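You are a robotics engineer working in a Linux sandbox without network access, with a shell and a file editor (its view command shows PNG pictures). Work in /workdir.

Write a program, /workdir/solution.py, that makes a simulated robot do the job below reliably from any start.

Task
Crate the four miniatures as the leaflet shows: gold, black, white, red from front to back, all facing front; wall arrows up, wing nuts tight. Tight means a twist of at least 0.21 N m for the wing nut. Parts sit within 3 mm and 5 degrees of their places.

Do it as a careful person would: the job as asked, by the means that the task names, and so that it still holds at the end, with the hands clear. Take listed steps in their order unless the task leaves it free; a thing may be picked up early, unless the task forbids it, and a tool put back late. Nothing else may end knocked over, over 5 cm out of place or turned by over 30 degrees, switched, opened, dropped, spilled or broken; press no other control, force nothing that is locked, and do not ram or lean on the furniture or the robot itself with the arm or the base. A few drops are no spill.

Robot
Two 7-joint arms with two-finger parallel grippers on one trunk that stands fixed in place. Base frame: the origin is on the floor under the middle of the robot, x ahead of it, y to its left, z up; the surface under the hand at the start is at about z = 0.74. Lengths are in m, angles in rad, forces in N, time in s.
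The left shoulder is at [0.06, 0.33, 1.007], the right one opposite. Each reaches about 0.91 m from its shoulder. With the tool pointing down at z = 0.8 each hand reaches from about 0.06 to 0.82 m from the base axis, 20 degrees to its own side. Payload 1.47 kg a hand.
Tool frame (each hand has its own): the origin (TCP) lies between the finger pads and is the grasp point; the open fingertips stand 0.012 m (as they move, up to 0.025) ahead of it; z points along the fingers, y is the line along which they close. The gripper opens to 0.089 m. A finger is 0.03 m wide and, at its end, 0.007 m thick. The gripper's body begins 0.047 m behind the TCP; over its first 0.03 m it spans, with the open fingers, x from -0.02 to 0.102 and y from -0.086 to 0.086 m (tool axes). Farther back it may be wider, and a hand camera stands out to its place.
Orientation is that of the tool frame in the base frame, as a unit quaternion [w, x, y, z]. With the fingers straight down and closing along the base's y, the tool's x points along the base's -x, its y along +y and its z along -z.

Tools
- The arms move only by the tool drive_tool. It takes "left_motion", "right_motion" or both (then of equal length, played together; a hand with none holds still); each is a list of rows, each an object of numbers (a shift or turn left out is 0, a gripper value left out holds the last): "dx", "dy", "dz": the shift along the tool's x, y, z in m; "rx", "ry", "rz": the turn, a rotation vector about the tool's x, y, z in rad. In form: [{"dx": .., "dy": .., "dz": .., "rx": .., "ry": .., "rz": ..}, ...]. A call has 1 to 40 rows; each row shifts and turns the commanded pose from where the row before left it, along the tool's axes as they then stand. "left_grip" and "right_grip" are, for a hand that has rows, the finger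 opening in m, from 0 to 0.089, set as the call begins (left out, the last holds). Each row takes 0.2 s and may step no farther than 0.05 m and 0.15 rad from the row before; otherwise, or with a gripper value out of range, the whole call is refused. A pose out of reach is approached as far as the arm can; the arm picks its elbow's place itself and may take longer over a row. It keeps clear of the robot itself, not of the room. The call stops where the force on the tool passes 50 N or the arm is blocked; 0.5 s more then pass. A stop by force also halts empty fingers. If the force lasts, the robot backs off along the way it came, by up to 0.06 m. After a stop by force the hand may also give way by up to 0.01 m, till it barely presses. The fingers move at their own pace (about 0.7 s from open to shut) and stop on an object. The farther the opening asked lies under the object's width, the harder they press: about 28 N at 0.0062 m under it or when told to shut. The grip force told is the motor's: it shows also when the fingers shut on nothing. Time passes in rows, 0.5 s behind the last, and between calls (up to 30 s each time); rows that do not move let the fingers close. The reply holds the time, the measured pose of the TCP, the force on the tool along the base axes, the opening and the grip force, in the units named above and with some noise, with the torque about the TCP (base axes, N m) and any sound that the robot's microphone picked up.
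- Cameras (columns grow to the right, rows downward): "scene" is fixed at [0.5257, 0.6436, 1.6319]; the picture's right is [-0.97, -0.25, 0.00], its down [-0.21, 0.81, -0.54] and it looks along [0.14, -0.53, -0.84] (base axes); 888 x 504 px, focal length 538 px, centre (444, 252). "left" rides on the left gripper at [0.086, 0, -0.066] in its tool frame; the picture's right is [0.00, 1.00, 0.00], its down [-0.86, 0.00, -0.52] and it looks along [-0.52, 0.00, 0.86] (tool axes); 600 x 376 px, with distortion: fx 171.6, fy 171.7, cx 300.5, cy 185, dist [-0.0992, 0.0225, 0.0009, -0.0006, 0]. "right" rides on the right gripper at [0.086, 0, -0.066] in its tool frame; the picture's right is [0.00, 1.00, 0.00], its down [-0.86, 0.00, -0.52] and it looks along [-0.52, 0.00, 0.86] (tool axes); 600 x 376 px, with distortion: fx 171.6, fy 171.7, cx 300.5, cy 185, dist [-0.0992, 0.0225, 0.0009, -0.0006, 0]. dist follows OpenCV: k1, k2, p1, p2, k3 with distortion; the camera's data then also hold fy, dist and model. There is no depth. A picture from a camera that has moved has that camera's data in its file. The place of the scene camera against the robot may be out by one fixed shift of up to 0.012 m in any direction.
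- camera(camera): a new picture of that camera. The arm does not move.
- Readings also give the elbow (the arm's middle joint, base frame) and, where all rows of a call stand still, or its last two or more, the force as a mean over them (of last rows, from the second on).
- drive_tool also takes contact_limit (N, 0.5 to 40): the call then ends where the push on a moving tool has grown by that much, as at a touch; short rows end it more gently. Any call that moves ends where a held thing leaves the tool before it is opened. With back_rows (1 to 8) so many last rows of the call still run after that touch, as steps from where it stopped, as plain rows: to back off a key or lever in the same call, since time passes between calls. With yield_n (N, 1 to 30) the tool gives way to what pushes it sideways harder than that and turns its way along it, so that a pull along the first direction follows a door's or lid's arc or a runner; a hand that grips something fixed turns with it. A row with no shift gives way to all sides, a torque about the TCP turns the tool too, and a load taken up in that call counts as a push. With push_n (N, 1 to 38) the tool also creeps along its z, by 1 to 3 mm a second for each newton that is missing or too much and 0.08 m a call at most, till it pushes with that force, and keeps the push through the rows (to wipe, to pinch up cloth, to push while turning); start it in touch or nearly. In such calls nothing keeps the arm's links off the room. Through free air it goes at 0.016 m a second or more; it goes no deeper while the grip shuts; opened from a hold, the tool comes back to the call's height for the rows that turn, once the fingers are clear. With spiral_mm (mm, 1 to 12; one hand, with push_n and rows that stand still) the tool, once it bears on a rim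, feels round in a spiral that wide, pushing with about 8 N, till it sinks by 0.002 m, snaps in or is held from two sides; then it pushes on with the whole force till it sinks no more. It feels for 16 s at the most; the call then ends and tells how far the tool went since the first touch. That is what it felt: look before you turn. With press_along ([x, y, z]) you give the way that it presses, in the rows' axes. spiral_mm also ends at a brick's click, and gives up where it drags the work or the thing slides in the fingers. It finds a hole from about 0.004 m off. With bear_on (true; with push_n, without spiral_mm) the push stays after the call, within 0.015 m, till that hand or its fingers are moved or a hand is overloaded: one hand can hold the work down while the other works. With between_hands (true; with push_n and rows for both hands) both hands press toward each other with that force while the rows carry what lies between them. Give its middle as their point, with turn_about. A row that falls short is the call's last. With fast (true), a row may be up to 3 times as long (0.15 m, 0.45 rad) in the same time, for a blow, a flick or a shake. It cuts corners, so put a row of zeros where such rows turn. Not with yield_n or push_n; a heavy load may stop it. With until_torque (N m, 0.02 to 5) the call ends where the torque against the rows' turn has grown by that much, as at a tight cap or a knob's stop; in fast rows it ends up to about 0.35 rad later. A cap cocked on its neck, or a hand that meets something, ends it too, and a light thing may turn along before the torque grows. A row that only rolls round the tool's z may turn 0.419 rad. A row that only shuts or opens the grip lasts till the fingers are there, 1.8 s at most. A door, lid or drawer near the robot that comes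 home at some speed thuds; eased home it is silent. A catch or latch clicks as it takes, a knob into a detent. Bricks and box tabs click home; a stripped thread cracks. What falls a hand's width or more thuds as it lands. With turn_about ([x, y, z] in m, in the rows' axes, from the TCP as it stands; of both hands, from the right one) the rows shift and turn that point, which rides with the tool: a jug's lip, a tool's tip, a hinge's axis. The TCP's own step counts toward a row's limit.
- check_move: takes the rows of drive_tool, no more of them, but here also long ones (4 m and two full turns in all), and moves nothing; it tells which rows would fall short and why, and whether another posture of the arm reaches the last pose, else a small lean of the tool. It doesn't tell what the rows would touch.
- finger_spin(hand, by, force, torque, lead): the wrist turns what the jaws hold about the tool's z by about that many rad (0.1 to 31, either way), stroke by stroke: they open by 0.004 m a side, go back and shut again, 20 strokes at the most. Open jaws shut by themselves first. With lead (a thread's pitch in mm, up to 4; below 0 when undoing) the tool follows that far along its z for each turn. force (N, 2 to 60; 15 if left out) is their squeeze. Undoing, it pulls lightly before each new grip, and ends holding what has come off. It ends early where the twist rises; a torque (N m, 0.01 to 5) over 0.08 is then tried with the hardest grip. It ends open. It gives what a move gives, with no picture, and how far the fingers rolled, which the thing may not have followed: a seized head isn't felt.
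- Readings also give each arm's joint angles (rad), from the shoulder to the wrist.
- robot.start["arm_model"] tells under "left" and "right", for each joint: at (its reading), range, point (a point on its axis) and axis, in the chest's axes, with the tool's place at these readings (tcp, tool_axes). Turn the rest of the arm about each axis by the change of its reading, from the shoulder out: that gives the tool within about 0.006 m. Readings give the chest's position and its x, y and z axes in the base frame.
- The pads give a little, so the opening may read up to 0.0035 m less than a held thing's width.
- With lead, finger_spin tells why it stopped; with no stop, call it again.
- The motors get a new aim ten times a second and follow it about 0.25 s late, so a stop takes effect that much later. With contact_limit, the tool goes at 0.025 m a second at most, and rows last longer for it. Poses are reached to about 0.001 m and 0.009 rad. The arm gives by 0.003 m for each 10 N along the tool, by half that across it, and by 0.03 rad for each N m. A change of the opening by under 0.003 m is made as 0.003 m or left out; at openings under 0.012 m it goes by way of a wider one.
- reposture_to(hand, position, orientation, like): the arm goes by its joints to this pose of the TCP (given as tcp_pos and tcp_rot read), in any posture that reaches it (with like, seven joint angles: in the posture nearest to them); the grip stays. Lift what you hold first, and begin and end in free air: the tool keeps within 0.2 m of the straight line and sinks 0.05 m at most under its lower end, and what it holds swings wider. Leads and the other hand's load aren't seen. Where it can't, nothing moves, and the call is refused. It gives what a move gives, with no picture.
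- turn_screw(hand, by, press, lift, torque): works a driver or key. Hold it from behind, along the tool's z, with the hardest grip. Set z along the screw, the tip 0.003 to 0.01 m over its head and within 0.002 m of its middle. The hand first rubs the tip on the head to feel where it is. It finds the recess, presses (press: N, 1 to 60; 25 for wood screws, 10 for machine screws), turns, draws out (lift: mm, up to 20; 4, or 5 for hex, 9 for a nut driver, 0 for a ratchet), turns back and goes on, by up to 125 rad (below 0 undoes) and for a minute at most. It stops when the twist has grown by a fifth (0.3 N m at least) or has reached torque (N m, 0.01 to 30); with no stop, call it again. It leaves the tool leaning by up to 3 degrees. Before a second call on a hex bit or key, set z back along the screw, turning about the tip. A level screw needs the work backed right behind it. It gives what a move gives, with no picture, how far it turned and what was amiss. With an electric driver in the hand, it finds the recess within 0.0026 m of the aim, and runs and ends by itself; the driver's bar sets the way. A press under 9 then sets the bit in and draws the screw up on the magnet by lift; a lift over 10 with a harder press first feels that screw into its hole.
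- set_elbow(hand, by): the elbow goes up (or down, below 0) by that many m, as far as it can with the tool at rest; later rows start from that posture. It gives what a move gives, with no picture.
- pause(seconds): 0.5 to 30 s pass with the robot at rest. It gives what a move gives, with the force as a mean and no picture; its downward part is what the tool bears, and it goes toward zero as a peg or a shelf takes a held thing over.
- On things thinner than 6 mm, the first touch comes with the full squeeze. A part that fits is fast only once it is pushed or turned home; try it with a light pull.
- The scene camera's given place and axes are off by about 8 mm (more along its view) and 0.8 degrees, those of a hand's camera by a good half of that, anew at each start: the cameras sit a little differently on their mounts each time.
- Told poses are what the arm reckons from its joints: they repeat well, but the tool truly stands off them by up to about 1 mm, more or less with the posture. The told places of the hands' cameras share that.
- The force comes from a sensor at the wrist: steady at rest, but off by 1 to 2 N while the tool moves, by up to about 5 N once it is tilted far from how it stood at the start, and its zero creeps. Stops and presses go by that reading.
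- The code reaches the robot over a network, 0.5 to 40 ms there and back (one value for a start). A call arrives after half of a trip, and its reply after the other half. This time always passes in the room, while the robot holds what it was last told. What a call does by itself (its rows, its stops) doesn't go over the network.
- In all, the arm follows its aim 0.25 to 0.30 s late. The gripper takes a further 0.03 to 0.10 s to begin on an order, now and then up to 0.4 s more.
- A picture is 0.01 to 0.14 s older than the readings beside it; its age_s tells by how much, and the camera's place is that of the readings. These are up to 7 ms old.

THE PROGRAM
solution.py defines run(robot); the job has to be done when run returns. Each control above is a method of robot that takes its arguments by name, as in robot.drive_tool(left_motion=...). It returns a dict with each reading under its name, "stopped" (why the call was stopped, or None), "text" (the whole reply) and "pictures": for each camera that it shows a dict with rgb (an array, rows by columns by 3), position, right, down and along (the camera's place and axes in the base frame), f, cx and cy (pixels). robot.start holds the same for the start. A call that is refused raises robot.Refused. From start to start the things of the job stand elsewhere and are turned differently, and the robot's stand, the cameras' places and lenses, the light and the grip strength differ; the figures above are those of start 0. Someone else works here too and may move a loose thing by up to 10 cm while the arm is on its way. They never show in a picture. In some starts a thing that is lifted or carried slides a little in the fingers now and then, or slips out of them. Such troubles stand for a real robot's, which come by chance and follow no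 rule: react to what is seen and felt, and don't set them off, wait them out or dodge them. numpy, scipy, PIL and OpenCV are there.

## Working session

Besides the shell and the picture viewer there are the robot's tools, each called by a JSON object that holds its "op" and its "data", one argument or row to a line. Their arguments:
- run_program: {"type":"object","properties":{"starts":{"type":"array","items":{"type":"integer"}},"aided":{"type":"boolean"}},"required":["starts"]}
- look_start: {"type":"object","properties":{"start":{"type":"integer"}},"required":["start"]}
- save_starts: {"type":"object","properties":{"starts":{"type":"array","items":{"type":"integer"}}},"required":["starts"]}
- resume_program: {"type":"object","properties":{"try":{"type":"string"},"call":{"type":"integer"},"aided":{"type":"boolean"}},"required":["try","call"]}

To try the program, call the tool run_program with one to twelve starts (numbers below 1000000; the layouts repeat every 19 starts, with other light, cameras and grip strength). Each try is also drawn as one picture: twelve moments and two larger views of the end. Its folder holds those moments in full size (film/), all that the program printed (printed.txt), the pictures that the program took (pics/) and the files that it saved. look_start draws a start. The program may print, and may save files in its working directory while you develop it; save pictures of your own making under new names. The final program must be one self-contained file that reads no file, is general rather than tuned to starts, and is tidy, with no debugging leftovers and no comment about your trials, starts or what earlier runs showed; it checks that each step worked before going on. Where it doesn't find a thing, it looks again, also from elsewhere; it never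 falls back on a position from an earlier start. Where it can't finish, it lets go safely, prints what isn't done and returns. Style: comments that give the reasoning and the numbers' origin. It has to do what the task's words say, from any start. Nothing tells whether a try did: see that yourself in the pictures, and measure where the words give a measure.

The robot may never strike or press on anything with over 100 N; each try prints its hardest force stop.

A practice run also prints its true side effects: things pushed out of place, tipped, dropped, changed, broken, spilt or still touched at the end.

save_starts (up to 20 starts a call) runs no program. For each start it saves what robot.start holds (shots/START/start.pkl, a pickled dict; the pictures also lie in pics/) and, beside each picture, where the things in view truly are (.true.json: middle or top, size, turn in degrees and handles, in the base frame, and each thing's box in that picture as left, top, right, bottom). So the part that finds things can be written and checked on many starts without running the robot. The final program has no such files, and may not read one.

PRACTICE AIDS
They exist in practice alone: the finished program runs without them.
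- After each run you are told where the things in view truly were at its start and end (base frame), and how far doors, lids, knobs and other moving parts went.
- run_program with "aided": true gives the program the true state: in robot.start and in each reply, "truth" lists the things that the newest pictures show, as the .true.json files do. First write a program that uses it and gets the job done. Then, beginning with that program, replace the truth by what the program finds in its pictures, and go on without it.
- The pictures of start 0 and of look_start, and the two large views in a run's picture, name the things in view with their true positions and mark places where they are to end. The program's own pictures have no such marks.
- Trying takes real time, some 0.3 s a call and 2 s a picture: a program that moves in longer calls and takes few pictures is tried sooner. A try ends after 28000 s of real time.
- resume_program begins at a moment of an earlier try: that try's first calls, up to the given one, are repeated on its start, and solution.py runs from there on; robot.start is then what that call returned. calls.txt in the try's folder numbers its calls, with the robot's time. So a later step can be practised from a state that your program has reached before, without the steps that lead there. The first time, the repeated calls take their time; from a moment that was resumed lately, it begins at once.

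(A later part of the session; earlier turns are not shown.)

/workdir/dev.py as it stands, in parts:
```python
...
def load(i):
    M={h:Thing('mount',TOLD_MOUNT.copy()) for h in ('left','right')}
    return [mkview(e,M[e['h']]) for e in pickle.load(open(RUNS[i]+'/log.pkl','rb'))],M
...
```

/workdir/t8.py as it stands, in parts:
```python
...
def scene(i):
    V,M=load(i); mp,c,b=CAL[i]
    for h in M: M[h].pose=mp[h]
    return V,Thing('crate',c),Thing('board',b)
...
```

```bash
cd /workdir; for r in runs/045_*; do echo $r; grep -E "TOUCH|neighbour|SOUGHT|TROUBLE|Error|PLACED|HARD" $r/log.txt | cut -c1-170; done; cat src/10_geometry.py src/20_shapes.py
```

```text
runs/045_start136
 120.2 cpu 43.4 TOUCH (np.float64(748.4347631326824), np.float64(-1.053516326314452)) [ 427.03 -235.87] True 19
 182.8 cpu 58.9    PLACED black comb off 2.4 mm 0.8 deg [486.29  24.13 784.92]
runs/045_start139
 110.2 cpu 44.0 TOUCH (np.float64(748.2983404211251), np.float64(0.20651906954627375)) [ 437.47 -134.44] True 17
 182.2 cpu 60.4    PLACED black comb off 0.8 mm 0.4 deg [535.86 125.66 783.14]
runs/045_start141
 123.0 cpu 43.8 TOUCH (np.float64(748.6509045799922), np.float64(0.47171181644434235)) [ 406.37 -204.48] True 20
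 197.2 cpu 59.8    PLACED black comb off 0.6 mm 0.1 deg [484.74  75.86 783.76]
"""Crates four framed miniatures as the leaflet shows.

Leaflet order: black combs, miniatures, blue combs, walls, lid, battens, wing nuts.

Every part has a small solid model.  The hand cameras are calibrated against the
crate and their own fingers, and a part's pose comes from fitting its model's edges
to the pictures: where it lies, how it sits in the fingers, and where it ended up.
The crate stands loose and slides under about 2 N, so it is measured anew before
each placement and parts are lowered by feel.

Lengths are in m; sizes of parts are written in mm and were measured from rectified
close-ups.  A pose is a 4x4 matrix.
"""
import collections
import copy
import functools
import itertools

import cv2
import numpy as np
from scipy.spatial import ConvexHull
from scipy.spatial.transform import Rotation

MM = 0.001
DEG = np.pi / 180


# ------------------------------------------------------------------ poses

def shift(x=0.0, y=0.0, z=0.0):
    pose = np.eye(4)
    pose[:3, 3] = x, y, z
    return pose


def turn(x=0.0, y=0.0, z=0.0):
    """The pose that turns by this rotation vector."""
    pose = np.eye(4)
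    pose[:3, :3] = cv2.Rodrigues(np.array([x, y, z], float))[0]
    return pose


def nudge(six):
    """Three shifts and a rotation vector as a pose."""
    return shift(*six[:3]) @ turn(*six[3:])


def as_six(pose):
    return np.r_[pose[:3, 3], Rotation.from_matrix(pose[:3, :3]).as_rotvec()]


def inverse(pose):
    back = np.eye(4)
    back[:3, :3] = pose[:3, :3].T
    back[:3, 3] = -pose[:3, 3] @ pose[:3, :3]
    return back


def apply(pose, points):
    return np.asarray(points, float) @ pose[:3, :3].T + pose[:3, 3]


def flat(x, y, z, yaw):
    return shift(x, y, z) @ turn(z=yaw)


def yaw_of(pose):
    return np.arctan2(pose[1, 0], pose[0, 0])


def wrap(angle):
    return (angle + np.pi) % (2 * np.pi) - np.pi


def gap(a, b):
    """Distance and angle between two poses."""
    six = as_six(inverse(a) @ b)
    return np.linalg.norm(six[:3]), np.linalg.norm(six[3:])


def unit(vectors):
    return vectors / np.maximum(np.linalg.norm(vectors, axis=-1, keepdims=True), 1e-12)


# ------------------------------------------------------------------ solid models

class Solid:
    """A convex body: its face planes and its edges with the two faces that meet there."""

    def __init__(self, corners_mm, smooth=False, drawn=True):
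        self.corners = np.array(corners_mm, float) * MM
        hull = ConvexHull(self.corners)
        self.planes = np.unique(hull.equations.round(7), axis=0)
        self.edges, self.drawn = [], drawn
        for face, others in enumerate(hull.neighbors):
            for k, other in enumerate(others):
                n1, n2 = hull.equations[face, :3], hull.equations[other, :3]
                if other > face and n1 @ n2 < 0.999:
                    a, b = self.corners[np.delete(hull.simplices[face], k)]
                    # A facet's edge on a round surface shows only as its outline.
                    self.edges.append((a, b, n1, n2, smooth and n1 @ n2 > 0.8))
        # Points along all edges, for finding collisions.
        self.skin = np.vstack([np.linspace(a, b, 2 + int(min(np.linalg.norm(b - a) / (5 * MM), 60)))
                               for a, b, *_ in self.edges[::3 if smooth else 1]])


def box(xs, ys, zs, **options):
    return Solid(list(itertools.product(xs, ys, zs)), **options)


def slab(outline_xz, ys, **options):
    return Solid([(x, y, z) for x, z in outline_xz for y in ys], **options)


def rod(x, y, radius, zs):
    angles = np.arange(20) * np.pi / 10
    return Solid([(x + radius * np.cos(a), y + radius * np.sin(a), z) for a in angles for z in zs],
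                 smooth=True)


def ring(x, y, z, radius, up=1):
    """The rim of a hole in a level face, as edges."""
    rim = [np.array([x + radius * np.cos(a), y + radius * np.sin(a), z]) * MM
           for a in np.arange(13) * np.pi / 6]
    normal = np.array([0.0, 0.0, up])
    return [(a, b, normal, normal, False) for a, b in zip(rim, rim[1:])]


def line(a, b, normal):
    """A border between two colours on a flat face, as an edge."""
    normal = np.array(normal, float)
    return [(np.array(a) * MM, np.array(b) * MM, normal, normal, False)]


class Shape:
    """Solids and marks, with points sampled along all edges that can show."""

    def __init__(self, solids, marks=(), spacing=3.0):
        self.solids = solids
        most = max(len(s.planes) for s in solids)
        self.planes = np.array([np.pad(s.planes, ((0, most - len(s.planes)), (0, 0)), "edge")
                                for s in solids])
        self.low = np.array([s.corners.min(0) for s in solids])
        self.high = np.array([s.corners.max(0) for s in solids])
        self.corners = np.vstack([s.corners for s in solids])
        self.skin = np.vstack([s.skin for s in solids])
        self.bounds = np.array([self.low.min(0), self.high.max(0)])
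        edges, rows = [e for s in solids if s.drawn for e in s.edges] + list(marks), []
        for number, (a, b, n1, n2, outline) in enumerate(edges):
            count = int(np.ceil(np.linalg.norm(b - a) / (spacing * MM)))
            rows += [np.r_[a + (b - a) * (i + 0.5) / count, unit(b - a), n1, n2, outline, number]
                     for i in range(count)]
        rows = np.array(rows).reshape(-1, 14)
        # Where solids join, an edge is left only if they don't continue each other's faces:
        # of the three free quadrants round it, none or two are filled.
        points, n1, n2 = rows[:, :3], rows[:, 6:9], rows[:, 9:12]
        out, side = unit(n1 + n2) * 0.2 * MM, unit(n1 - n2) * 0.2 * MM
        filled = [self.clearance(points + d, MM) < 0 for d in (side - 0.3 * out, -side - 0.3 * out, out)]
        rows = rows[(np.sum(filled, axis=0) % 2 == 0) | (np.abs(n1 - n2).sum(1) == 0)]
        self.points, self.along, self.n1, self.n2 = (rows[:, k:k + 3] for k in (0, 3, 6, 9))
        self.outline_only, self.edge = rows[:, 12] > 0, rows[:, 13].astype(int)

    def clearance(self, points, far=0.1):
        """At least how far each point lies outside (below 0: inside), up to far."""
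        found = np.full(len(points), far)
        near = np.nonzero(np.maximum(self.bounds[0] - points, points - self.bounds[1]).max(1) < far)[0]
        apart = np.maximum(self.low - points[near, None], points[near, None] - self.high)
        point, solid = np.nonzero(apart.max(2) < far)
        planes = self.planes[solid]
        over = (np.einsum("npk,nk->np", planes[..., :3], points[near[point]]) + planes[..., 3]).max(1, initial=-1)
        boxed = np.linalg.norm(apart[point, solid].clip(0), axis=1)
        np.minimum.at(found, near[point], np.where(boxed > 0, np.maximum(over, boxed), over))
        return found

    def hides(self, eye, points, margin=-0.1 * MM):
        """Which of the points are hidden from the eye (both in the shape's own frame)."""
        rays = points - eye
        rays[np.abs(rays) < 1e-9] = 1e-9
        near = (self.low - abs(margin) - eye)[None] / rays[:, None]
        far = (self.high + abs(margin) - eye)[None] / rays[:, None]
        point, solid = np.nonzero(np.minimum(near, far).max(2).clip(0) < np.maximum(near, far).min(2).clip(None, 1))
        planes = self.planes[solid]
        start = planes[..., :3] @ eye + planes[..., 3] - margin
        slope = np.einsum("npk,nk->np", planes[..., :3], rays[point])
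        cross = -start / np.where(np.abs(slope) < 1e-12, 1e-12, slope)
        enter = np.where(slope <= -1e-12, cross, 0).max(1, initial=0)
        leave = np.where(slope > -1e-12, cross, 1).min(1, initial=1)
        hidden = np.zeros(len(points), bool)
        hidden[point[enter < leave]] = True
        return hidden


SIDES = (-1, 1)
CORNERS = list(itertools.product(SIDES, SIDES))

# Heights over the crate's feet, and places from its middle (mm); x runs front to back.
FLOOR, POST_TOP, STUD_TOP = 22.0, 134.0, 163.5
CHANNEL, GROOVE, STUD = 40.0, 76.5, 80.5
SLOTS = (-48.0, -16.0, 16.0, 48.0)
COMB_BACK, FRAME_HEIGHT, LID_THICK, BATTEN_THICK = 10.0, 90.0, 5.0, 12.0
NUT_BODY = 8.0


def crate_shape():
    solids = [box((-88, 88), (-88, 88), (12, FLOOR))]
    posts = (FLOOR, POST_TOP)
    for sx, sy in CORNERS:
        solids += [box((58 * sx, 88 * sx), (58 * sy, 88 * sy), (0, 12)),
                   box((73.6 * sx, 88 * sx), (73.6 * sy, 88 * sy), posts),
                   box((68 * sx, 73.6 * sx), (79.6 * sy, 88 * sy), posts),
                   box((79.6 * sx, 88 * sx), (68 * sy, 73.6 * sy), posts),
                   box((68 * sx, 73.4 * sx), (68 * sy, 73.4 * sy), posts),
                   rod(STUD * sx, STUD * sy, 3, (POST_TOP, STUD_TOP - 0.5)),
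                   box((-60, 60), (CHANNEL * sy + 14.4 * sx, CHANNEL * sy + 19.4 * sx), (FLOOR, FLOOR + 5)),
                   box((67.5 * sx, 72.5 * sx), (CHANNEL * sy - 13, CHANNEL * sy + 13), (FLOOR, FLOOR + 5))]
    return Shape(solids)


@functools.lru_cache(maxsize=None)
def comb_shape(kind, width=26):
    """A back with five teeth whose tips are chamfered by 2 mm toward the slots.
    It is of foam, and in a grip it narrows to the jaws' opening over its whole length."""
    def level(z):
        return z if kind == "black comb" else height - z

    height, ys = (26 if kind == "black comb" else 24), (-width / 2, width / 2)
    solids = [box((-66, 66), ys, (level(0), level(COMB_BACK)))]
    for middle in (-64, -32, 0, 32, 64):
        outline = [(np.clip(middle + side * half, -66, 66), level(z)) for side in SIDES
                   for half, z in ((9, COMB_BACK), (9, height - 3), (7, height))]
        solids.append(slab(outline, ys))
    return Shape(solids)


def frame_shape():
    """The picture faces -y and lies sunk in a moulding that is rounded off; the back has a brown panel."""
    marks = [e for y, x, z, side in ((6.6, 53, 31, 1), (-2, 52, 31, -1))
             for rim in [[(-x, y, 45 - z), (x, y, 45 - z), (x, y, 45 + z), (-x, y, 45 + z)]]
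             for k in range(4) for e in line(rim[k - 1], rim[k], (0, side, 0))]
    return Shape([box((-66, 66), (-5.6, 6.6), (0, FRAME_HEIGHT)), box((-62, 62), (-6.5, -5.6), (4, 86), drawn=False)], marks)


def lid_shape():
    holes = [e for sx, sy in CORNERS for e in ring(STUD * sx, STUD * sy, LID_THICK, 4)]
    return Shape([box((-89, 89), (-89, 89), (0, LID_THICK)), box((-44, 44), (-10, 10), (LID_THICK, 28))], holes)


def batten_shape():
    holes = [e for side in SIDES for e in ring(STUD * side, 0, BATTEN_THICK, 3.8)]
    return Shape([box((-90, 90), (-9, 9), (0, BATTEN_THICK))], holes)


def nut_shape():
    wing = [(5.5, 1), (14.5, 7), (16, 16), (14.5, 18), (10, 18), (5, 8)]
    wings = [slab([(x * side, z) for x, z in wing], (-1.25, 1.25)) for side in SIDES]
    return Shape([rod(0, 0, 6.8, (0, NUT_BODY))] + wings, ring(0, 0, NUT_BODY, 3.2) + ring(0, 0, 0, 3.2, -1),
                 spacing=1.5)


# The board's frame lies in the middle of its green mat; the racks are pairs of cleats on it.
MAT, BOARD_RIM, BOARD_THICK = (156.7, 422.0), 8.0, 9.0
RACK_X, FRAME_RACK_Y, WALL_RACK_Y = (-120.0, -40.0, 40.0, 120.0), 185.0, 350.0
RACK_DEPTH = {"miniature": 13.0, "wall": 19.0}


def board_shape():
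    x1, y1 = np.add(MAT, BOARD_RIM)
    solids = [box((-x1, x1), (-y1, y1), (-BOARD_THICK, 0), drawn=False)]
    for x, side in itertools.product(RACK_X, SIDES):
        solids += [box((x + 7 * side, x + 15 * side), (FRAME_RACK_Y - 40, FRAME_RACK_Y + 40), (0, RACK_DEPTH["miniature"])),
                   box((x + 3 * side, x + 11 * side), (WALL_RACK_Y - 45, WALL_RACK_Y + 45), (0, RACK_DEPTH["wall"]))]
    mat = [(MAT[0] * sx, MAT[1] * sy, 0) for sx, sy in ((-1, -1), (1, -1), (1, 1), (-1, 1))]
    return Shape(solids, [e for k in range(4) for e in line(mat[k - 1], mat[k], (0, 0, 1))], spacing=5.0)


# Each part's frame: origin under its middle, x along its length, y across the grip, z up.
SHAPES = {
    "board": board_shape(),
    "crate": crate_shape(),
    "black comb": comb_shape("black comb"),
    "blue comb": comb_shape("blue comb"),
    "miniature": frame_shape(),
    "wall": Shape([box((-73, 73), (-2.5, 2.5), (0, 112))]),
    "lid": lid_shape(),
    "batten": batten_shape(),
    "nut": nut_shape(),
}


def tip_reach(opening):
    """How far the fingertips stand ahead of the TCP: they swing on 55 mm links,
    which gives the stated 12 mm when open and 25 mm when nearly shut."""
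    return np.sqrt(0.055 ** 2 - (opening / 2 - 0.009) ** 2) - 0.030


@functools.lru_cache(maxsize=None)
def gripper_at(half, tip, camera):
    solids = [Solid([(x * sx, y * sy, z) for sx, sy in CORNERS
                     for x, y, z in ((24, 52, -45), (40, 52, -160))], drawn=False)]
    if camera:      # with its stalk, and the block on the other side
        solids += [slab(((75, -72), (96, -60), (108, -81), (87, -94)), (-13, 13), drawn=False),
                   slab(((30, -125), (30, -108), (75, -76), (80, -88)), (-5, 5), drawn=False),
                   box((-56, -25), (-22, 22), (-120, -78), drawn=False)]
    for side in SIDES:
        def out(*ys):
            return [side * (half + y) for y in ys]

        knuckle = (list(itertools.product((-16, 16), out(1, 16), (tip - 38, tip - 58)))
                   + list(itertools.product((-10, 10), out(np.clip(88 - half, 42, 51)), (tip - 64, tip - 84)))
                   + list(itertools.product((-16, 16), (side * 15, side * 35), (-50,))))
        solids += [box((-15, 15), out(0, 7), (tip - 38, tip)),
                   box((-12, 12), out(7, 13), (tip - 38, tip - 12), drawn=False),
                   Solid(knuckle, drawn=False)]
    return Shape(solids, spacing=2.0)


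def gripper_shape(opening, camera=True):
    """The gripper in the tool's frame; only the pads' edges are sharp enough to fit."""
    opening = round(max(opening, 0.0) * 4000) / 4000
    return gripper_at(opening / 2 / MM, tip_reach(opening) / MM, camera)
```

```bash
cd /workdir && python - <<'E'
import json,glob
t=json.load(open(sorted(glob.glob('shots/3/pics/*scene.true.json'))[0]))
print(type(t)); x=t if isinstance(t,list) else t
print(json.dumps(x)[:700])
E
grep -ln truth src/x*.py
```

```text
<class 'dict'>
{"time_s": 0.0, "things": [{"name": "gold framed miniature", "centre": [0.467, 0.17, 0.794], "size": [0.132, 0.013, 0.09], "yaw": -90.0, "tilt": 0, "foot_top_z": [0.749, 0.839], "box": [294, 209, 348, 230]}, {"name": "crate wall", "centre": [0.547, 0.335, 0.805], "size": [0.146, 0.005, 0.112], "yaw": -90.0, "tilt": 0, "foot_top_z": [0.749, 0.861]}, {"name": "black framed miniature", "centre": [0.307, 0.17, 0.794], "size": [0.132, 0.013, 0.09], "yaw": -90.0, "tilt": 0, "foot_top_z": [0.749, 0.839], "box": [261, 306, 351, 323]}, {"name": "crate wall", "centre": [0.467, 0.335, 0.805], "size": [0.146, 0.005, 0.112], "yaw": -90.0, "tilt": 0, "foot_top_z": [0.749, 0.861], "box": [157, 217, 224, 23
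src/x16.py
src/x8.py
src/x_base.py
```

```bash
cd /workdir && cat build.sh && ls src | tr '\n' ' ' && wc -l src/[1-9]*.py && cat src/x_dev.py && cat src/x15.py && cat src/x16.py | head -60
```

```text
#!/bin/bash
# ./build.sh [extra dev file]: concatenates the final sources (plus dev hooks and a dev file) into solution.py
cd /workdir; if [ -n "$1" ]; then cat src/[1-9][0-9]_*.py src/x_dev.py $1 > solution.py; else cat src/[1-9][0-9]_*.py > solution.py; fi; python -m py_compile solution.py
10_geometry.py 20_shapes.py 30_fit.py 40_arm.py 50_find.py 55_locate.py 60_plan.py 65_leaflet.py 70_job.py 80_handle.py 90_pack.py x1.py x10.py x11.py x12.py x12b.py x13.py x14.py x15.py x16.py x17.py x18.py x19.py x2.py x20.py x21.py x22.py x23.py x24.py x25.py x26.py x27.py x28.py x3.py x4.py x5.py x6.py x7.py x8.py x9.py x_base.py x_dev.py     82 src/10_geometry.py
   238 src/20_shapes.py
   234 src/30_fit.py
   253 src/40_arm.py
   361 src/50_find.py
   160 src/55_locate.py
   351 src/60_plan.py
    28 src/65_leaflet.py
   371 src/70_job.py
   459 src/80_handle.py
   315 src/90_pack.py
  2852 total

# ---- dev only
import pickle,time,os,traceback
np.set_printoptions(precision=2,suppress=True,linewidth=200)
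_T0=time.process_time(); _CELL=[None]; VIEWS=[]
def note(*a):
    if a[0]=='CELL': _CELL[0]=a[1]; return
    c=_CELL[0]; t=max(x.reply['time'] for x in c.arms) if c else 0
    with open('log.txt','a') as f: print('%6.1f cpu%5.1f'%(t,time.process_time()-_T0),*a,file=f)
_view=Arm.view
def _v(self,picture):
    v=_view(self,picture); v.n=len(VIEWS); c=_CELL[0]
    e=dict(tag='',h=self.hand,rgb=v.rgb.astype(np.uint8),tool=v.tool,focal=v.focal,centre=v.centre,lens=v.lens,opening=self.opening,time=self.reply['time'])
    VIEWS.append(None); os.makedirs('views',exist_ok=True); pickle.dump(e,open('views/%03d.pkl'%v.n,'wb')); return v
Arm.view=_v
def state(c): return dict(things=[dict(kind=t.kind,pose=t.pose,hand=t.hand,colour=t.colour,seat=t.seat,vague=t.vague,stray=t.stray,lost=t.lost,tight=t.tight,step=None if t.step is None else [k for k,x in enumerate(LEAFLET) if x is t.step][0]) for t in c.things],mounts={a.hand:(a.mount.pose,a.mount.colour) for a in c.arms},edges=c.edges,offsets={a.hand:a.offset for a in c.arms},n=len(VIEWS))
def save(c,name): pickle.dump(state(c),open(name+'.pkl','wb'))
def restore(c,path):
    s=pickle.load(open(path,'rb')); c.things[:]=[]
    for d in s['things']:
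        t=Thing(d['kind'],d['pose']); t.hand,t.colour,t.seat=d['hand'],d['colour'],d['seat']; t.vague=d.get('vague',t.vague); t.stray,t.lost,t.tight=[d.get(k,False) for k in('stray','lost','tight')]; t.step=None if t.seat is None else min((x for x in LEAFLET if x.kind==t.kind),key=lambda x:np.linalg.norm((x.seat-t.seat)[:3,3])); c.things.append(t)
    c.board,c.crate=[[t for t in c.things if t.kind==k][0] for k in('board','crate')]
    c.edges=s['edges']; c.room.furnish(c.board,*c.edges)
    for a in c.arms:
        a.mount.pose,a.mount.colour=s['mounts'][a.hand]; a.offset=s['offsets'][a.hand]; a.aim=a.pose
        a.held=next((t for t in c.things if t.hand==a.hand),None)

_arrive=Arm.arrive
def _a(self,reply,goal):
    if reply['stopped'] and np.linalg.norm(reply[self.hand+'_contact_force'])>-1 and ('50 N' in reply['stopped'] or 'blocked' in reply['stopped']):
        note('HARD',self.hand,reply['stopped'][:150],reply[self.hand+'_tcp_pos'],[f.name for f in traceback.extract_stack()[-6:-1]])
    return _arrive(self,reply,goal)
Arm.arrive=_a
_run=run
def run(robot):
    try: _run(robot)
    except Exception: note(traceback.format_exc()); save(_CELL[0],'end')
# drop experiment: states of fallen parts, with views
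def drop(c,rng,step,phase,tag,part=None):
    if part is None: part,move=c.choose(step)
    else: move=c.plan(part,part.pose,step)
    arm=move.arm
    c.grasp(part,move); part.origin=part.pose; part.pose=between_pads(inverse(arm.pose)@part.pose,move.hold); arm.held,part.hand,part.seat=part,arm.hand,None
    P=move.source.poses
    if phase=='lift':
        k=rng.integers(3,len(P)); arm.move(*P[1:k+1],step=.015)
    else:
        arm.retreat()
        if phase=='swing':
            r=c.room.route(arm,arm.angles,move.target.angles,[(gripper_shape(arm.opening),np.eye(4)),(part.shape,part.pose)],arm.other.parked_hull)
            arm.swing(arm.angles+(r[0]-arm.angles)*rng.uniform(.25,.8))
        else:
            c.go(arm,move.target.angles); Q=move.target.poses; k=rng.integers(min(len(Q)-1,2+int(ENTRY[part.kind]/20)),len(Q))
            arm.move(*Q[k:][::-1],step=.015); arm.move(shift(*rng.normal(0,.002,2))@arm.aim@turn(y=rng.normal(0,.04)))
    arm.move(arm.aim@turn(*rng.normal(0,.012,3)))
    dropped=arm.pose@part.pose
    arm.grip(move.hold.width+.0035); arm.move(shift(z=.03)@arm.aim,step=.012)
    arm.held=part.hand=None; part.pose=dropped; c.things.remove(part); arm.exit=[]
    arm.move(shift(z=max(0,.98-arm.aim[2,3]))@arm.aim)
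    point=np.r_[part.middle[:2],c.board.pose[2,3]+(.06 if phase=='lift' else .11)]; V=[]
    for off,yaw in (((-.03,0,0),0),((.05,.12,0),-20),((-.14,.1,0),-20),((-.14,-.1,0),20),((.05,-.12,0),20)):
        V+=c.look_at(arm,point+off,.25,yaw)
    s=state(c); s.update(kind=part.kind,colour=part.colour,dropped=dropped,origin=part.origin,views=[v.n for v in V],truth=c.robot.camera(camera=arm.hand).get('truth'),phase=phase)
    pickle.dump(s,open('drop_%s.pkl'%tag,'wb')); note('DROP',tag,part.kind,part.colour,phase,part.middle*1e3,s['views'])
def run(robot):
    c=Packer(robot); note('CELL',c); n=int(os.getcwd().split('start')[1]); rng=np.random.default_rng(n)
    restore(c,'/workdir/runs/023_start%d/survey.pkl'%n)
    for a in c.arms: a.offset=np.zeros(3); a.aim=a.pose
    def go(f,*a):
        try: f(*a)
        except Exception: note(traceback.format_exc())
    M=sorted(c.parts('miniature'),key=lambda t:t.middle[0]); W=sorted(c.parts('wall'),key=lambda t:t.middle[0])
    ms=lambda t:[s for s in LEAFLET if s.colour==t.colour][0]
    for s in LEAFLET[:2]: go(c.persist,c.install,s)
    # some plates are packed first, so that racks are partly empty
    order=list(rng.permutation(4))
    for k in order[:n%3]: go(c.persist,c.install,ms(M[k]))
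    w=W[rng.integers(4)]; go(drop,c,rng,LEAFLET[8],'lift','a',w)
    m=M[order[n%3]]; go(drop,c,rng,ms(m),['lift','lift','swing','lift','over'][n%5],'b',m)
    note('SAVE','end')
```

```bash
cd /workdir && mkdir -p bak/src_045 && cp src/*.py bak/src_045/ && grep -n "note(" src/[1-9]*.py | cut -c1-190
```

```text
src/40_arm.py:234:                note('REFUSED', self.angles, piece, refusal)
src/55_locate.py:124:    note('   orient', plate.kind, plate.colour, np.round(scores, 2), 'turned' * int(gap(before, plate.pose)[1] > 1))
src/55_locate.py:154:        note('     try %.2f %.2f' % (scores.max(), tries[-1][0]), tries[-1][1].middle * 1000, tries[-1][1].pose[2, :3])
src/55_locate.py:159:    note('   located %.2f' % score, part and (part.middle * 1000, part.pose[2, :3]))
src/70_job.py:30:def note(*a): pass
src/70_job.py:74:            note('go failed', arm.hand, arm.angles, angles, arm.reply['stopped'])
src/70_job.py:156:        note('crate', score, as_six(inverse(self.board.pose) @ place) * 1000)
src/70_job.py:171:            note('calibrated', x, y, np.round([s[0] for s in support[:4]], 2))
src/70_job.py:187:            note(part.kind, round(support, 2))
src/70_job.py:213:            note('missing', missing)
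src/70_job.py:233:        note('refined', [as_six(inverse(TOLD_MOUNT) @ a.mount.pose) * 1000 for a in self.arms])
src/70_job.py:272:        note('   closer %.2f' % score, nut.middle * 1000, '->', found.middle * 1000, 'x', found.pose[:3, 0], 'z', found.pose[:3, 2], [v.n for v in views])
src/70_job.py:299:        note('   crate', '%.2f %d' % (best, counts.sum()), number, as_six(inverse(before[0]) @ self.crate.pose) * 1000, 'views', [v.n for v in views])
src/70_job.py:315:        note('   nut %.2f' % score)
src/70_job.py:344:                note('SOUGHT', part.kind, place * 1000, None if pose is None else (pose[:3, 3] * 1000, pose[2, :3]), [v.n for v in views])
src/70_job.py:361:        note('   stray', part.stray)
src/70_job.py:371:                note('   neighbour', other.kind, other.middle * 1000, '%.2f %d' % (support, count), 'DOUBT' * bool(other.lost))
src/80_handle.py:34:        note('   watch', not worker.other.parked, worker.other.pose[:3, 3] - point)
src/80_handle.py:68:        note('   ', part.kind, '%.2f %d' % (best, count), as_six(part.pose @ part.move.hold.pose if part.hand else part.seat) * 1000)
src/80_handle.py:116:                note('TOUCH', heights[-1] and (heights[-1] * 1000, (heights[-1] - self.board.pose[2, 3]) * 1000), spot[:2, 3] * 1000, bare(spot), view.n)
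src/80_handle.py:135:        note('   confirm', '%.2f %d' % (support, count), as_six(inverse(before) @ part.pose) * 1000, 'views', view.n)
src/80_handle.py:155:                note('   ground', (arm.pose[:3, 3] - tool[:3, 3]) * 1000, arm.read('contact_force'))
src/80_handle.py:157:        note('   down', as_six(inverse(tool) @ arm.pose) * 1000, arm.read('contact_force'), arm.reply['stopped'], 'q3 %.2f' % arm.angles[2])
src/80_handle.py:162:            note('   scoop', arrived, arm.read('contact_force'), arm.opening)
src/80_handle.py:183:            note('   shut %.1f' % (arm.opening * 1000), arm.read('contact_force'), arm.read('gripper_force'))
src/80_handle.py:205:        note('   lifted', arm.read('contact_force'), arm.opening)
src/80_handle.py:221:            note('TIP', nut_roll(nut.pose), arm.hand, nut.middle * 1000, arm.read('contact_force'), arm.reply['stopped'])
src/80_handle.py:237:        note('   slid', (arm.pose - tool)[:3, 3] * 1000, arm.read('contact_force'), arm.reply['stopped'])
src/80_handle.py:245:        note('   open', arm.read('contact_force'))
src/80_handle.py:262:            note('   stop', (arm.pose[:3, 3] - tool[:3, 3]) * 1000, arm.read('contact_force') - rest)
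src/80_handle.py:267:        note('   lowered', (arm.pose[:3, 3] - tool[:3, 3]) * 1000, arm.read('contact_force') - rest, 'q3 %.2f' % arm.angles[2])
src/80_handle.py:322:                note('   spiralled', (arm.pose - before)[:3, 3] * 1000, height * 1000, arm.read('contact_force'))
src/80_handle.py:325:                note('   feel', feel)
src/80_handle.py:349:        note('   raised', (arm.pose - start)[:3, 3] * 1000, arm.read('contact_force'), arm.read('moment'))
src/80_handle.py:351:        note('   dragged', as_six(slide) * 1000, (arm.pose[:3, 3] - start[:3, 3]) * 1000, arm.read('contact_force'), arm.read('moment'), arm.opening, arm.reply['stopped'
src/80_handle.py:353:        note('   set', (arm.pose - start)[:3, 3] * 1000, arm.read('contact_force'), arm.read('moment'))
src/80_handle.py:393:        note('   started', arm.pose[:3, 3] * 1000, arm.read('contact_force'), arm.read('moment'), arm.opening, arm.reply['stopped'])
src/80_handle.py:412:                note('   elbow', arm.angles, angles)
src/80_handle.py:418:            note('   fork blocked', arm.pose[:3, 3] * 1000 - nut.pose[:3, 3] * 1000, arm.read('contact_force'), error)
src/80_handle.py:436:            note('   stroke %.2f' % nut.turns, 'roll %.2f %.2f' % (roll, end), arm.pose[:3, 3] * 1000, arm.read('contact_force'), arm.read('moment'), arm.opening, 'q3 %.
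src/80_handle.py:438:                note('   TIGHT after %.2f turns' % nut.turns)
src/80_handle.py:453:        note('   torque %.2f' % torque, 'idle', idle, 'steps', steps, 'roll %.3f' % self.roll_of(arm, nut, arm.pose), arm.read('contact_force'), arm.opening)
src/90_pack.py:51:                note('ASIDE', part.kind, upright, roll, move.arm.hand, 'cost %.1f' % move.hold.cost, 'from', part.middle * 1000, 'to', move.goal[:3, 3] * 1000)
src/90_pack.py:55:        note('NO ASIDE', parts[0].kind, [p.middle * 1000 for p in parts])
src/90_pack.py:70:                note('RACK', plate.kind, plate.colour, quarters, move.arm.hand, 'cost %.1f' % move.hold.cost, 'stages', len(move.hold.stages), 'tool z', move.source.poses[0
src/90_pack.py:74:        note('NO RACK', plate.kind, plate.colour)
src/90_pack.py:105:                note('SLIDE', part.kind, slide.arm.hand, part.middle * 1000, by * 1000, slide.way.poses[0][:3, 2])
src/90_pack.py:109:        note('NO SLIDE', part.kind)
src/90_pack.py:152:        note('PULL', pull)
src/90_pack.py:172:            note('HOME', as_six(inverse(home) @ self.crate.pose) * 1000)
src/90_pack.py:175:        note('HOME', as_six(inverse(home) @ self.crate.pose) * 1000)
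src/90_pack.py:180:        note('   PLACED', part.kind, 'off %.1f mm %.1f deg' % (distance * 1000, angle / DEG), part.middle * 1000)
src/90_pack.py:185:        note('MOVE', step.kind, step.colour, move.arm.hand, 'cost %.1f' % move.hold.cost, 'lean %d' % np.degrees(np.arccos(-move.hold.pose[2, 2])), 'open %.3f %.3f' % (mov
src/90_pack.py:252:                note('TROUBLE', trouble, self.left.reply['stopped'], [a.opening for a in self.arms])
src/90_pack.py:267:        note('SAVE', 'survey')
src/90_pack.py:280:            note('SAVE', 'step%d' % number)
src/90_pack.py:302:    note('CELL', packer)
src/90_pack.py:308:        note(traceback.format_exc())
src/90_pack.py:315:    note('SAVE', 'end')
```

```bash
cd /workdir && cat src/90_pack.py
```

```text
# ------------------------------------------------------------------ the job

class Packer(Fastener):
    def pending(self):
        return [step for step in LEAFLET if not any(t.step is step and t.seat is not None for t in self.things)]

    def variants(self, step):
        """The poses that count as a step's seat."""
        return [step.seat @ turn(z=yaw * DEG) for yaw in range(0, 360, {"miniature": 360, "nut": 90}.get(step.kind, 180))]

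    def open_above(self, part, goal, things):
        """Whether a part can come straight down to a pose past these things."""
        skin = apply(goal, part.shape.skin)
        column = np.vstack([skin + (0, 0, z) for z in np.arange(0, 0.15, 0.006)])
        return all(t.distance(column) > 1.5 * MM for t in things if t is not part)

    def plan(self, part, pose, step):
        """The move that takes a part from a pose to a step's seat, or None."""
        goals = [shift(z=LET_GO[step.kind] * MM) @ self.crate.pose @ seat for seat in self.variants(step)]
        if pose[2, 2] > 0.7 and self.open_above(part, goals[0], [t for t in self.things if t.stray]):
            return self.room.best_move(part, pose, goals)
        return None

    def misplaced(self, part, seat):
        """How far a part's middle is from that of a seat (crate's frame), and the angle between them."""
        middle = shift(*part.shape.bounds.mean(0))
        return gap(self.crate.pose @ seat @ middle, part.pose @ middle)

    def surroundings(self, pull, margin):
        """The zone within so many mm of the crate, as it stands and as it is drawn nearer."""
        reach = 88 + margin
        return Thing("zone", self.crate.pose, Shape([box((-reach - pull / MM, reach), (-reach, reach), (-20, 60), drawn=False)]))

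    def set_aside(self, parts, zones, useful=lambda part, spot: True):
        """Stands one of the parts upright on a free spot that is useful for it.  If none can be stood up
        from where it lies, one is first laid down elsewhere.  False if neither can be done."""
        for upright, part in [(True, p) for p in parts] + [(False, p) for p in parts if p.pose[2, 2] < 0.7 or p.kind == "nut"]:
            roll = nut_roll(part.pose) if part.kind == "nut" else 90 * round(np.arctan2(*part.pose[2, 1:3]) / (np.pi / 2))
            rest, yaws = resting(part.kind, roll)[0], range(0, 360, 60 if part.kind == "nut" else 180)
            if upright and roll:
                if part.kind not in TIPPED:
                    continue
                rest = shift(z=MM) @ resting(part.kind, roll - np.sign(roll) * TIPPED[part.kind])[0]
            spots = (spot for spot in itertools.islice(self.free_spots(part, 0.04 if part.kind == "nut" else 0.02, zones), 40) if useful(part, spot))
            goals = [spot @ turn(z=yaw * DEG) @ rest for spot in itertools.islice(spots, 8) for yaw in yaws]
            goals = [goal for goal in goals if part.kind != "nut" or not roll or self.room.sweep(part, goal)]
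            move = self.room.best_move(part, part.pose, goals, None if upright else holds(part.kind))
            if move:
                note('ASIDE', part.kind, upright, roll, move.arm.hand, 'cost %.1f' % move.hold.cost, 'from', part.middle * 1000, 'to', move.goal[:3, 3] * 1000)
                self.pick(part, move)
                self.set_down(move.arm, move.goal, move.target)
                return True
        note('NO ASIDE', parts[0].kind, [p.middle * 1000 for p in parts])
        return False

    def rack(self, plate):
        """Stands a plate in a free rack: right way up if the arm can turn it that far, or else on its side or its
        head, from where the next move turns it on.  False if it can't be brought nearer to upright."""
        in_rack = abs(plate.pose[2, 1]) < 0.1 and plate.extent[0][2] < self.board.pose[2, 3] + 4 * MM
        wrong = round(np.arccos(plate.pose[2, 2].clip(-1, 1)) / (np.pi / 2)) if in_rack else 3
        for quarters in ((0,), (1, 3), (2,))[:max(wrong, 1)]:
            goals = [rack @ turn(z=yaw) @ standing(plate.kind, count)
                     for rack in rack_places(plate.kind, self.board) for yaw in (0, np.pi) for count in quarters]
            goals = [goal for goal in goals if self.open_above(plate, goal, self.others(self.board))]
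            goals.sort(key=lambda goal: gap(goal, plate.pose)[1])
            move = goals and self.room.best_move(plate, plate.pose, goals, plate_holds(plate.kind))
            if move:
                note('RACK', plate.kind, plate.colour, quarters, move.arm.hand, 'cost %.1f' % move.hold.cost, 'stages', len(move.hold.stages), 'tool z', move.source.poses[0][:3, 2], 'to', move.goal[:3, 3] * 1000)
                self.pick(plate, move)
                self.set_down(move.arm, move.goal, move.target)
                return True
        note('NO RACK', plate.kind, plate.colour)
        return False

    def rescue(self, part):
        """Takes a part to where it stands by itself.  False if no arm can get at it."""
        if part.kind in RACK_DEPTH:
            return self.rack(part)
        return self.set_aside([part], [self.surroundings(0, 52)])

    def work_free(self, part):
        """Pushes a lying part that no hand can get at to where one can, three times at the most.  It is kept
        on the board, or else 30 mm inside the bench's edges.  False if there is no such place or no way to it."""
        before, on_board, found = part.pose, not overhangs(part, self.board), []
        if part.slides == 3 or part.extent[1][2] > self.board.pose[2, 3] + 0.06:
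            return False
        # A long part keeps its course only if it is pushed square on.
        bearings = np.arange(8) * np.pi / 4 if part.kind == "nut" else yaw_of(before) + np.arange(4) * np.pi / 2
        for distance, bearing in itertools.product((0.03, 0.06, 0.1), bearings):
            by = turn(z=bearing)[:3, 0] * distance
            part.pose = shift(*by) @ before
            inside = (apply(inverse(self.board.pose), part.middle)[:2] > np.add(self.edges, 0.03)).all()
            if inside and not (on_board and overhangs(part, self.board)):
                # The more room it gets the better, up to 20 mm; then the shorter the way.
                room = self.room.clearance([(part.shape, shift(z=3 * MM) @ part.pose)], [part, self.board, self.room.fixtures[0]], 0.02)
                found.append((distance - 4 * room, by))
        for _, by in sorted(found, key=lambda f: f[0]):
            part.pose = before
            slide = self.room.slide(part, by)
            part.pose = shift(*by) @ before
            if slide and self.room.within_grasp(part):
                part.pose, part.slides = before, part.slides + 1
                note('SLIDE', part.kind, slide.arm.hand, part.middle * 1000, by * 1000, slide.way.poses[0][:3, 2])
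                self.shove(part, slide, by)
                return True
        part.pose = before
        note('NO SLIDE', part.kind)
        return False

    def clear_round(self, part):
        """Takes away a neighbour of a part that no hand can get at: a loose one, or a packed one of the same kind.
        Each is moved only once for its sake.  False if there is none to move."""
        skin = apply(part.pose, part.shape.skin)
        zones = [self.surroundings(0, 52), Thing("zone", shift(*part.middle), Shape([box(*[(-130, 130)] * 3, drawn=False)]))]
        for other in sorted(self.others(part), key=lambda other: other.distance(skin)):
            loose = other.kind in LOOSE_PARTS and other.seat is None
            if (loose or other.seat is not None and other.kind == part.kind != "nut") and part not in other.made_way:
                if other.distance(skin) < (0.1 if loose else 0.04):
                    other.made_way.append(part)
                    if self.rack(other) if other.kind in RACK_DEPTH else self.set_aside([other], zones):
                        return True
        return False

    def pull_needed(self):
        """How much nearer the crate has to come for an upright hand to reach all studs."""
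        def reached(pull):
            # 60 mm over the stud and 15 mm farther out leave room for the approach.
            studs = apply(shift(0.015 - pull) @ self.crate.pose, [(STUD * x * MM, STUD * y * MM, 0.24) for x, y in CORNERS])
            return all(any(arm.linkage.may_reach(pointing_down(stud, 0)) for arm in self.arms) for stud in studs)

        return next(filter(reached, np.arange(0, 0.12, 0.01)), 0.12)

    def stays_in_reach(self, part, pose):
        """Whether a blue comb or a batten can be taken from this pose to its seats when its turn comes:
        with the miniatures in the crate, or with the crate drawn near and walled in."""
        if part.kind == "nut":
            return True
        now, walled = self.crate.pose, part.kind == "batten"
        filling = box((-89, 89), (-89, 89), (0, POST_TOP - 3)) if walled else box((-55, 55), (-66, 66), (0, FLOOR + COMB_BACK + FRAME_HEIGHT))
        self.arrange([self.crate], [shift(-self.pull_needed() * walled) @ now])
        self.things.append(Thing("fixture", self.crate.pose, Shape([filling])))
        reached = all(self.plan(part, pose, step) for step in LEAFLET if step.kind == part.kind)
        self.things.pop()
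        self.arrange([self.crate], [now])
        return reached

    def make_room(self):
        """Clears away what is in the crate's path, and what its contents would put out of the gripper's reach."""
        pull = self.pull_needed()
        note('PULL', pull)
        for part in self.parts("blue comb") + self.parts("batten") + self.parts("nut"):
            self.recover()
            # The gripper's body is 52 mm wide to each side, and a nut may have to be taken from any side.
            zone = self.surroundings(pull, 60 if part.kind == "nut" else 10)
            in_path = part.kind != "blue comb" and zone.distance(apply(part.pose, part.shape.skin)) < 0
            if in_path or not self.stays_in_reach(part, part.pose):
                if part.kind == "nut":
                    self.stand_up(part)
                self.set_aside([part], [zone], self.stays_in_reach)

    def draw_near(self):
        if self.pull_needed():
            self.drag(self.parts("wall", True)[0], shift(-self.pull_needed()) @ self.crate.pose)

    def push_home(self, home):
        """Slides the shut crate back to where it stood, by the lid's handle."""
        self.follow_crate(self.look_at(self.nearer_arm(self.crate.middle), self.crate.middle, 0.26, 0))
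        for _ in range(2):
            distance, angle = gap(self.crate.pose, home)
            note('HOME', as_six(inverse(home) @ self.crate.pose) * 1000)
            if distance > 2.5 * MM or angle > 1.5 * DEG:
                self.drag(self.parts("lid", True)[0], home)
        note('HOME', as_six(inverse(home) @ self.crate.pose) * 1000)

    def sits_well(self, part, seat):
        """The task allows 3 mm and 5 degrees; a measurement is good to about 0.7 mm and 1 degree."""
        distance, angle = self.misplaced(part, seat)
        note('   PLACED', part.kind, 'off %.1f mm %.1f deg' % (distance * 1000, angle / DEG), part.middle * 1000)
        return distance < 2.5 * MM and angle < 4 * DEG

    def install(self, part, move, step):
        """Puts a part in a step's seat."""
        note('MOVE', step.kind, step.colour, move.arm.hand, 'cost %.1f' % move.hold.cost, 'lean %d' % np.degrees(np.arccos(-move.hold.pose[2, 2])), 'open %.3f %.3f' % (move.source.opening, move.target.opening), len(move.source.poses), len(move.target.poses), 'from', part.middle * 1000)
        raised, entry = shift(z=LET_GO[part.kind] * MM), (ENTRY[part.kind] - LET_GO[part.kind]) * MM
        seat, part.step = inverse(raised @ self.crate.pose) @ move.goal, step
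        self.pick(part, move)
        if not self.insert(move.arm, move.target, lambda: raised @ self.crate.pose @ self.allowance(part.kind, seat),
                           entry, min(3 * MM, 0.6 * entry)):
            raise Trouble(f"the {part.kind} doesn't go in")
        if part.kind == "nut":
            self.start_thread(move.arm, part, seat)
        elif not (self.leave(part, move) and self.sits_well(part, seat)):
            # One pair of pictures can mislead; three more from other sides decide.
            seen = self.measure(part, [view for yaw in (60, 0, -60) for view in self.look_at(move.arm, part.middle, 0.22, yaw)])
            if not (seen and self.sits_well(part, seat)):
                part.seat = None
                raise missing(part)
        if part.kind in ("lid", "batten"):      # they lie flat on their seats, and the fingers come within 2 mm of them
            part.seat = flat(*part.seat[:2, 3], seat[2, 3], yaw_of(part.seat))
            self.arrange()

    def advance(self, steps):
        """Makes one move toward doing these steps, which are of one kind and may be done in any order."""
        strays = [t for t in self.things if t.stray]
        for part, step in itertools.product(strays, steps):
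            # One that slipped just over its seat may have dropped home.
            if (part.kind, part.colour) == step[:2] and part.kind != "nut" and any(self.sits_well(part, seat) for seat in self.variants(step)):
                part.seat, part.step, part.stray = inverse(self.crate.pose) @ part.pose, step, False
                return
        if any(remedy(part) for remedy in (self.rescue, self.work_free, self.clear_round) for part in strays):
            return
        for step in steps:
            parts = [part for part in self.parts(step.kind) if part.colour == step.colour and not part.stray]
            for part in parts:
                if part.kind == "nut" and self.stand_up(part):
                    return
                move = self.plan(part, part.pose, step)
                if move:
                    return self.install(part, move, step)
            if parts and step.kind in LOOSE_PARTS and self.set_aside(
                    parts, [self.surroundings(0, 52)], lambda part, spot: self.plan(part, spot, step)):
                return
        # Perhaps they don't lie as they were seen to: that is made sure of before anything is moved for their sake, and after.
        kind = steps[0].kind
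        parts = self.parts(kind)
        if not (all(part.sought for part in parts) and any(remedy(part) for remedy in (self.work_free, self.clear_round) for part in parts)):
            for part in parts:
                part.lost = True
            if len(parts) < len(steps):
                self.find_loose([], {kind: LOOSE_PARTS[kind]})
            raise Trouble(f"no {kind} can be brought to its place")

    def recover(self):
        """Puts down what is still held, and finds what has gone astray."""
        for arm in self.arms:
            if arm.held:
                self.set_down(arm, *arm.held.refuge)
        for part in [t for t in self.things if t.lost]:
            self.doubt_neighbours(part, self.seek(part))
        for part in [t for t in self.things if t.lost]:
            self.seek(part)

    def persist(self, action, *arguments):
        """Tries something up to six times."""
        for left in range(5, -1, -1):
            try:
                self.recover()
                return action(*arguments)
            except Trouble as trouble:
                note('TROUBLE', trouble, self.left.reply['stopped'], [a.opening for a in self.arms])
                if not left:
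                    raise

    def reach_step(self, number):
        """Works on until so many of the leaflet's steps are done.  A fallen plate takes up to six moves."""
        for _ in range(16):
            steps = self.pending()
            if len(LEAFLET) - len(steps) >= number:
                return
            self.persist(self.advance, [step for step in steps if step.kind == steps[0].kind])
        raise Trouble(f"the {steps[0].kind} keeps going astray")

    def pack(self):
        self.refine(self.survey(), self.touch_mat())
        note('SAVE', 'survey')
        self.fill(self.crate.pose)

    def fill(self, home):
        for number, step in enumerate(LEAFLET):
            if number in (2, 8):        # before the first miniature, and before the first wall
                self.persist(self.make_room)
            if number == 9:
                self.persist(self.draw_near)
            self.reach_step(number + 1)
            for nut in self.parts("nut", True):
                if not nut.tight:
                    self.persist(self.screw_down, nut)
            note('SAVE', 'step%d' % number)
        self.persist(self.push_home, home)

    def empty_hands(self):
        """Puts down what is still held: where it came from, or else straight under the hand."""
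        for arm in self.arms:
            try:
                if arm.held:
                    self.set_down(arm, *arm.held.refuge)
            finally:
                if arm.held:
                    arm.move(shift(z=self.board.pose[2, 3] - arm.aim[2, 3]) @ arm.aim, step=4 * MM, contact_limit=4)
                    self.release(arm, arm.opening + 0.014)

    def undone(self):
        counts = collections.Counter(step.kind for step in self.pending())
        counts["nut to be tightened"] = sum(not nut.tight for nut in self.parts("nut", True))
        return ", ".join(f"{count} x {kind}" for kind, count in counts.items() if count) or "sliding the crate back"


def run(robot):
    packer = Packer(robot)
    note('CELL', packer)
    # Whatever goes wrong, the hands are emptied and taken clear.
    try:
        packer.pack()
        print("The crate is packed and shut.")
    except Exception as trouble:
        note(traceback.format_exc())
        print(f"Stopped: {trouble}.  Not done: {packer.undone()}.")
    for action in [packer.empty_hands] + [functools.partial(packer.go, arm, arm.park) for arm in packer.arms]:
        try:
            action()
        except Exception as trouble:
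            print(f"While withdrawing: {trouble}.")
    note('SAVE', 'end')
```

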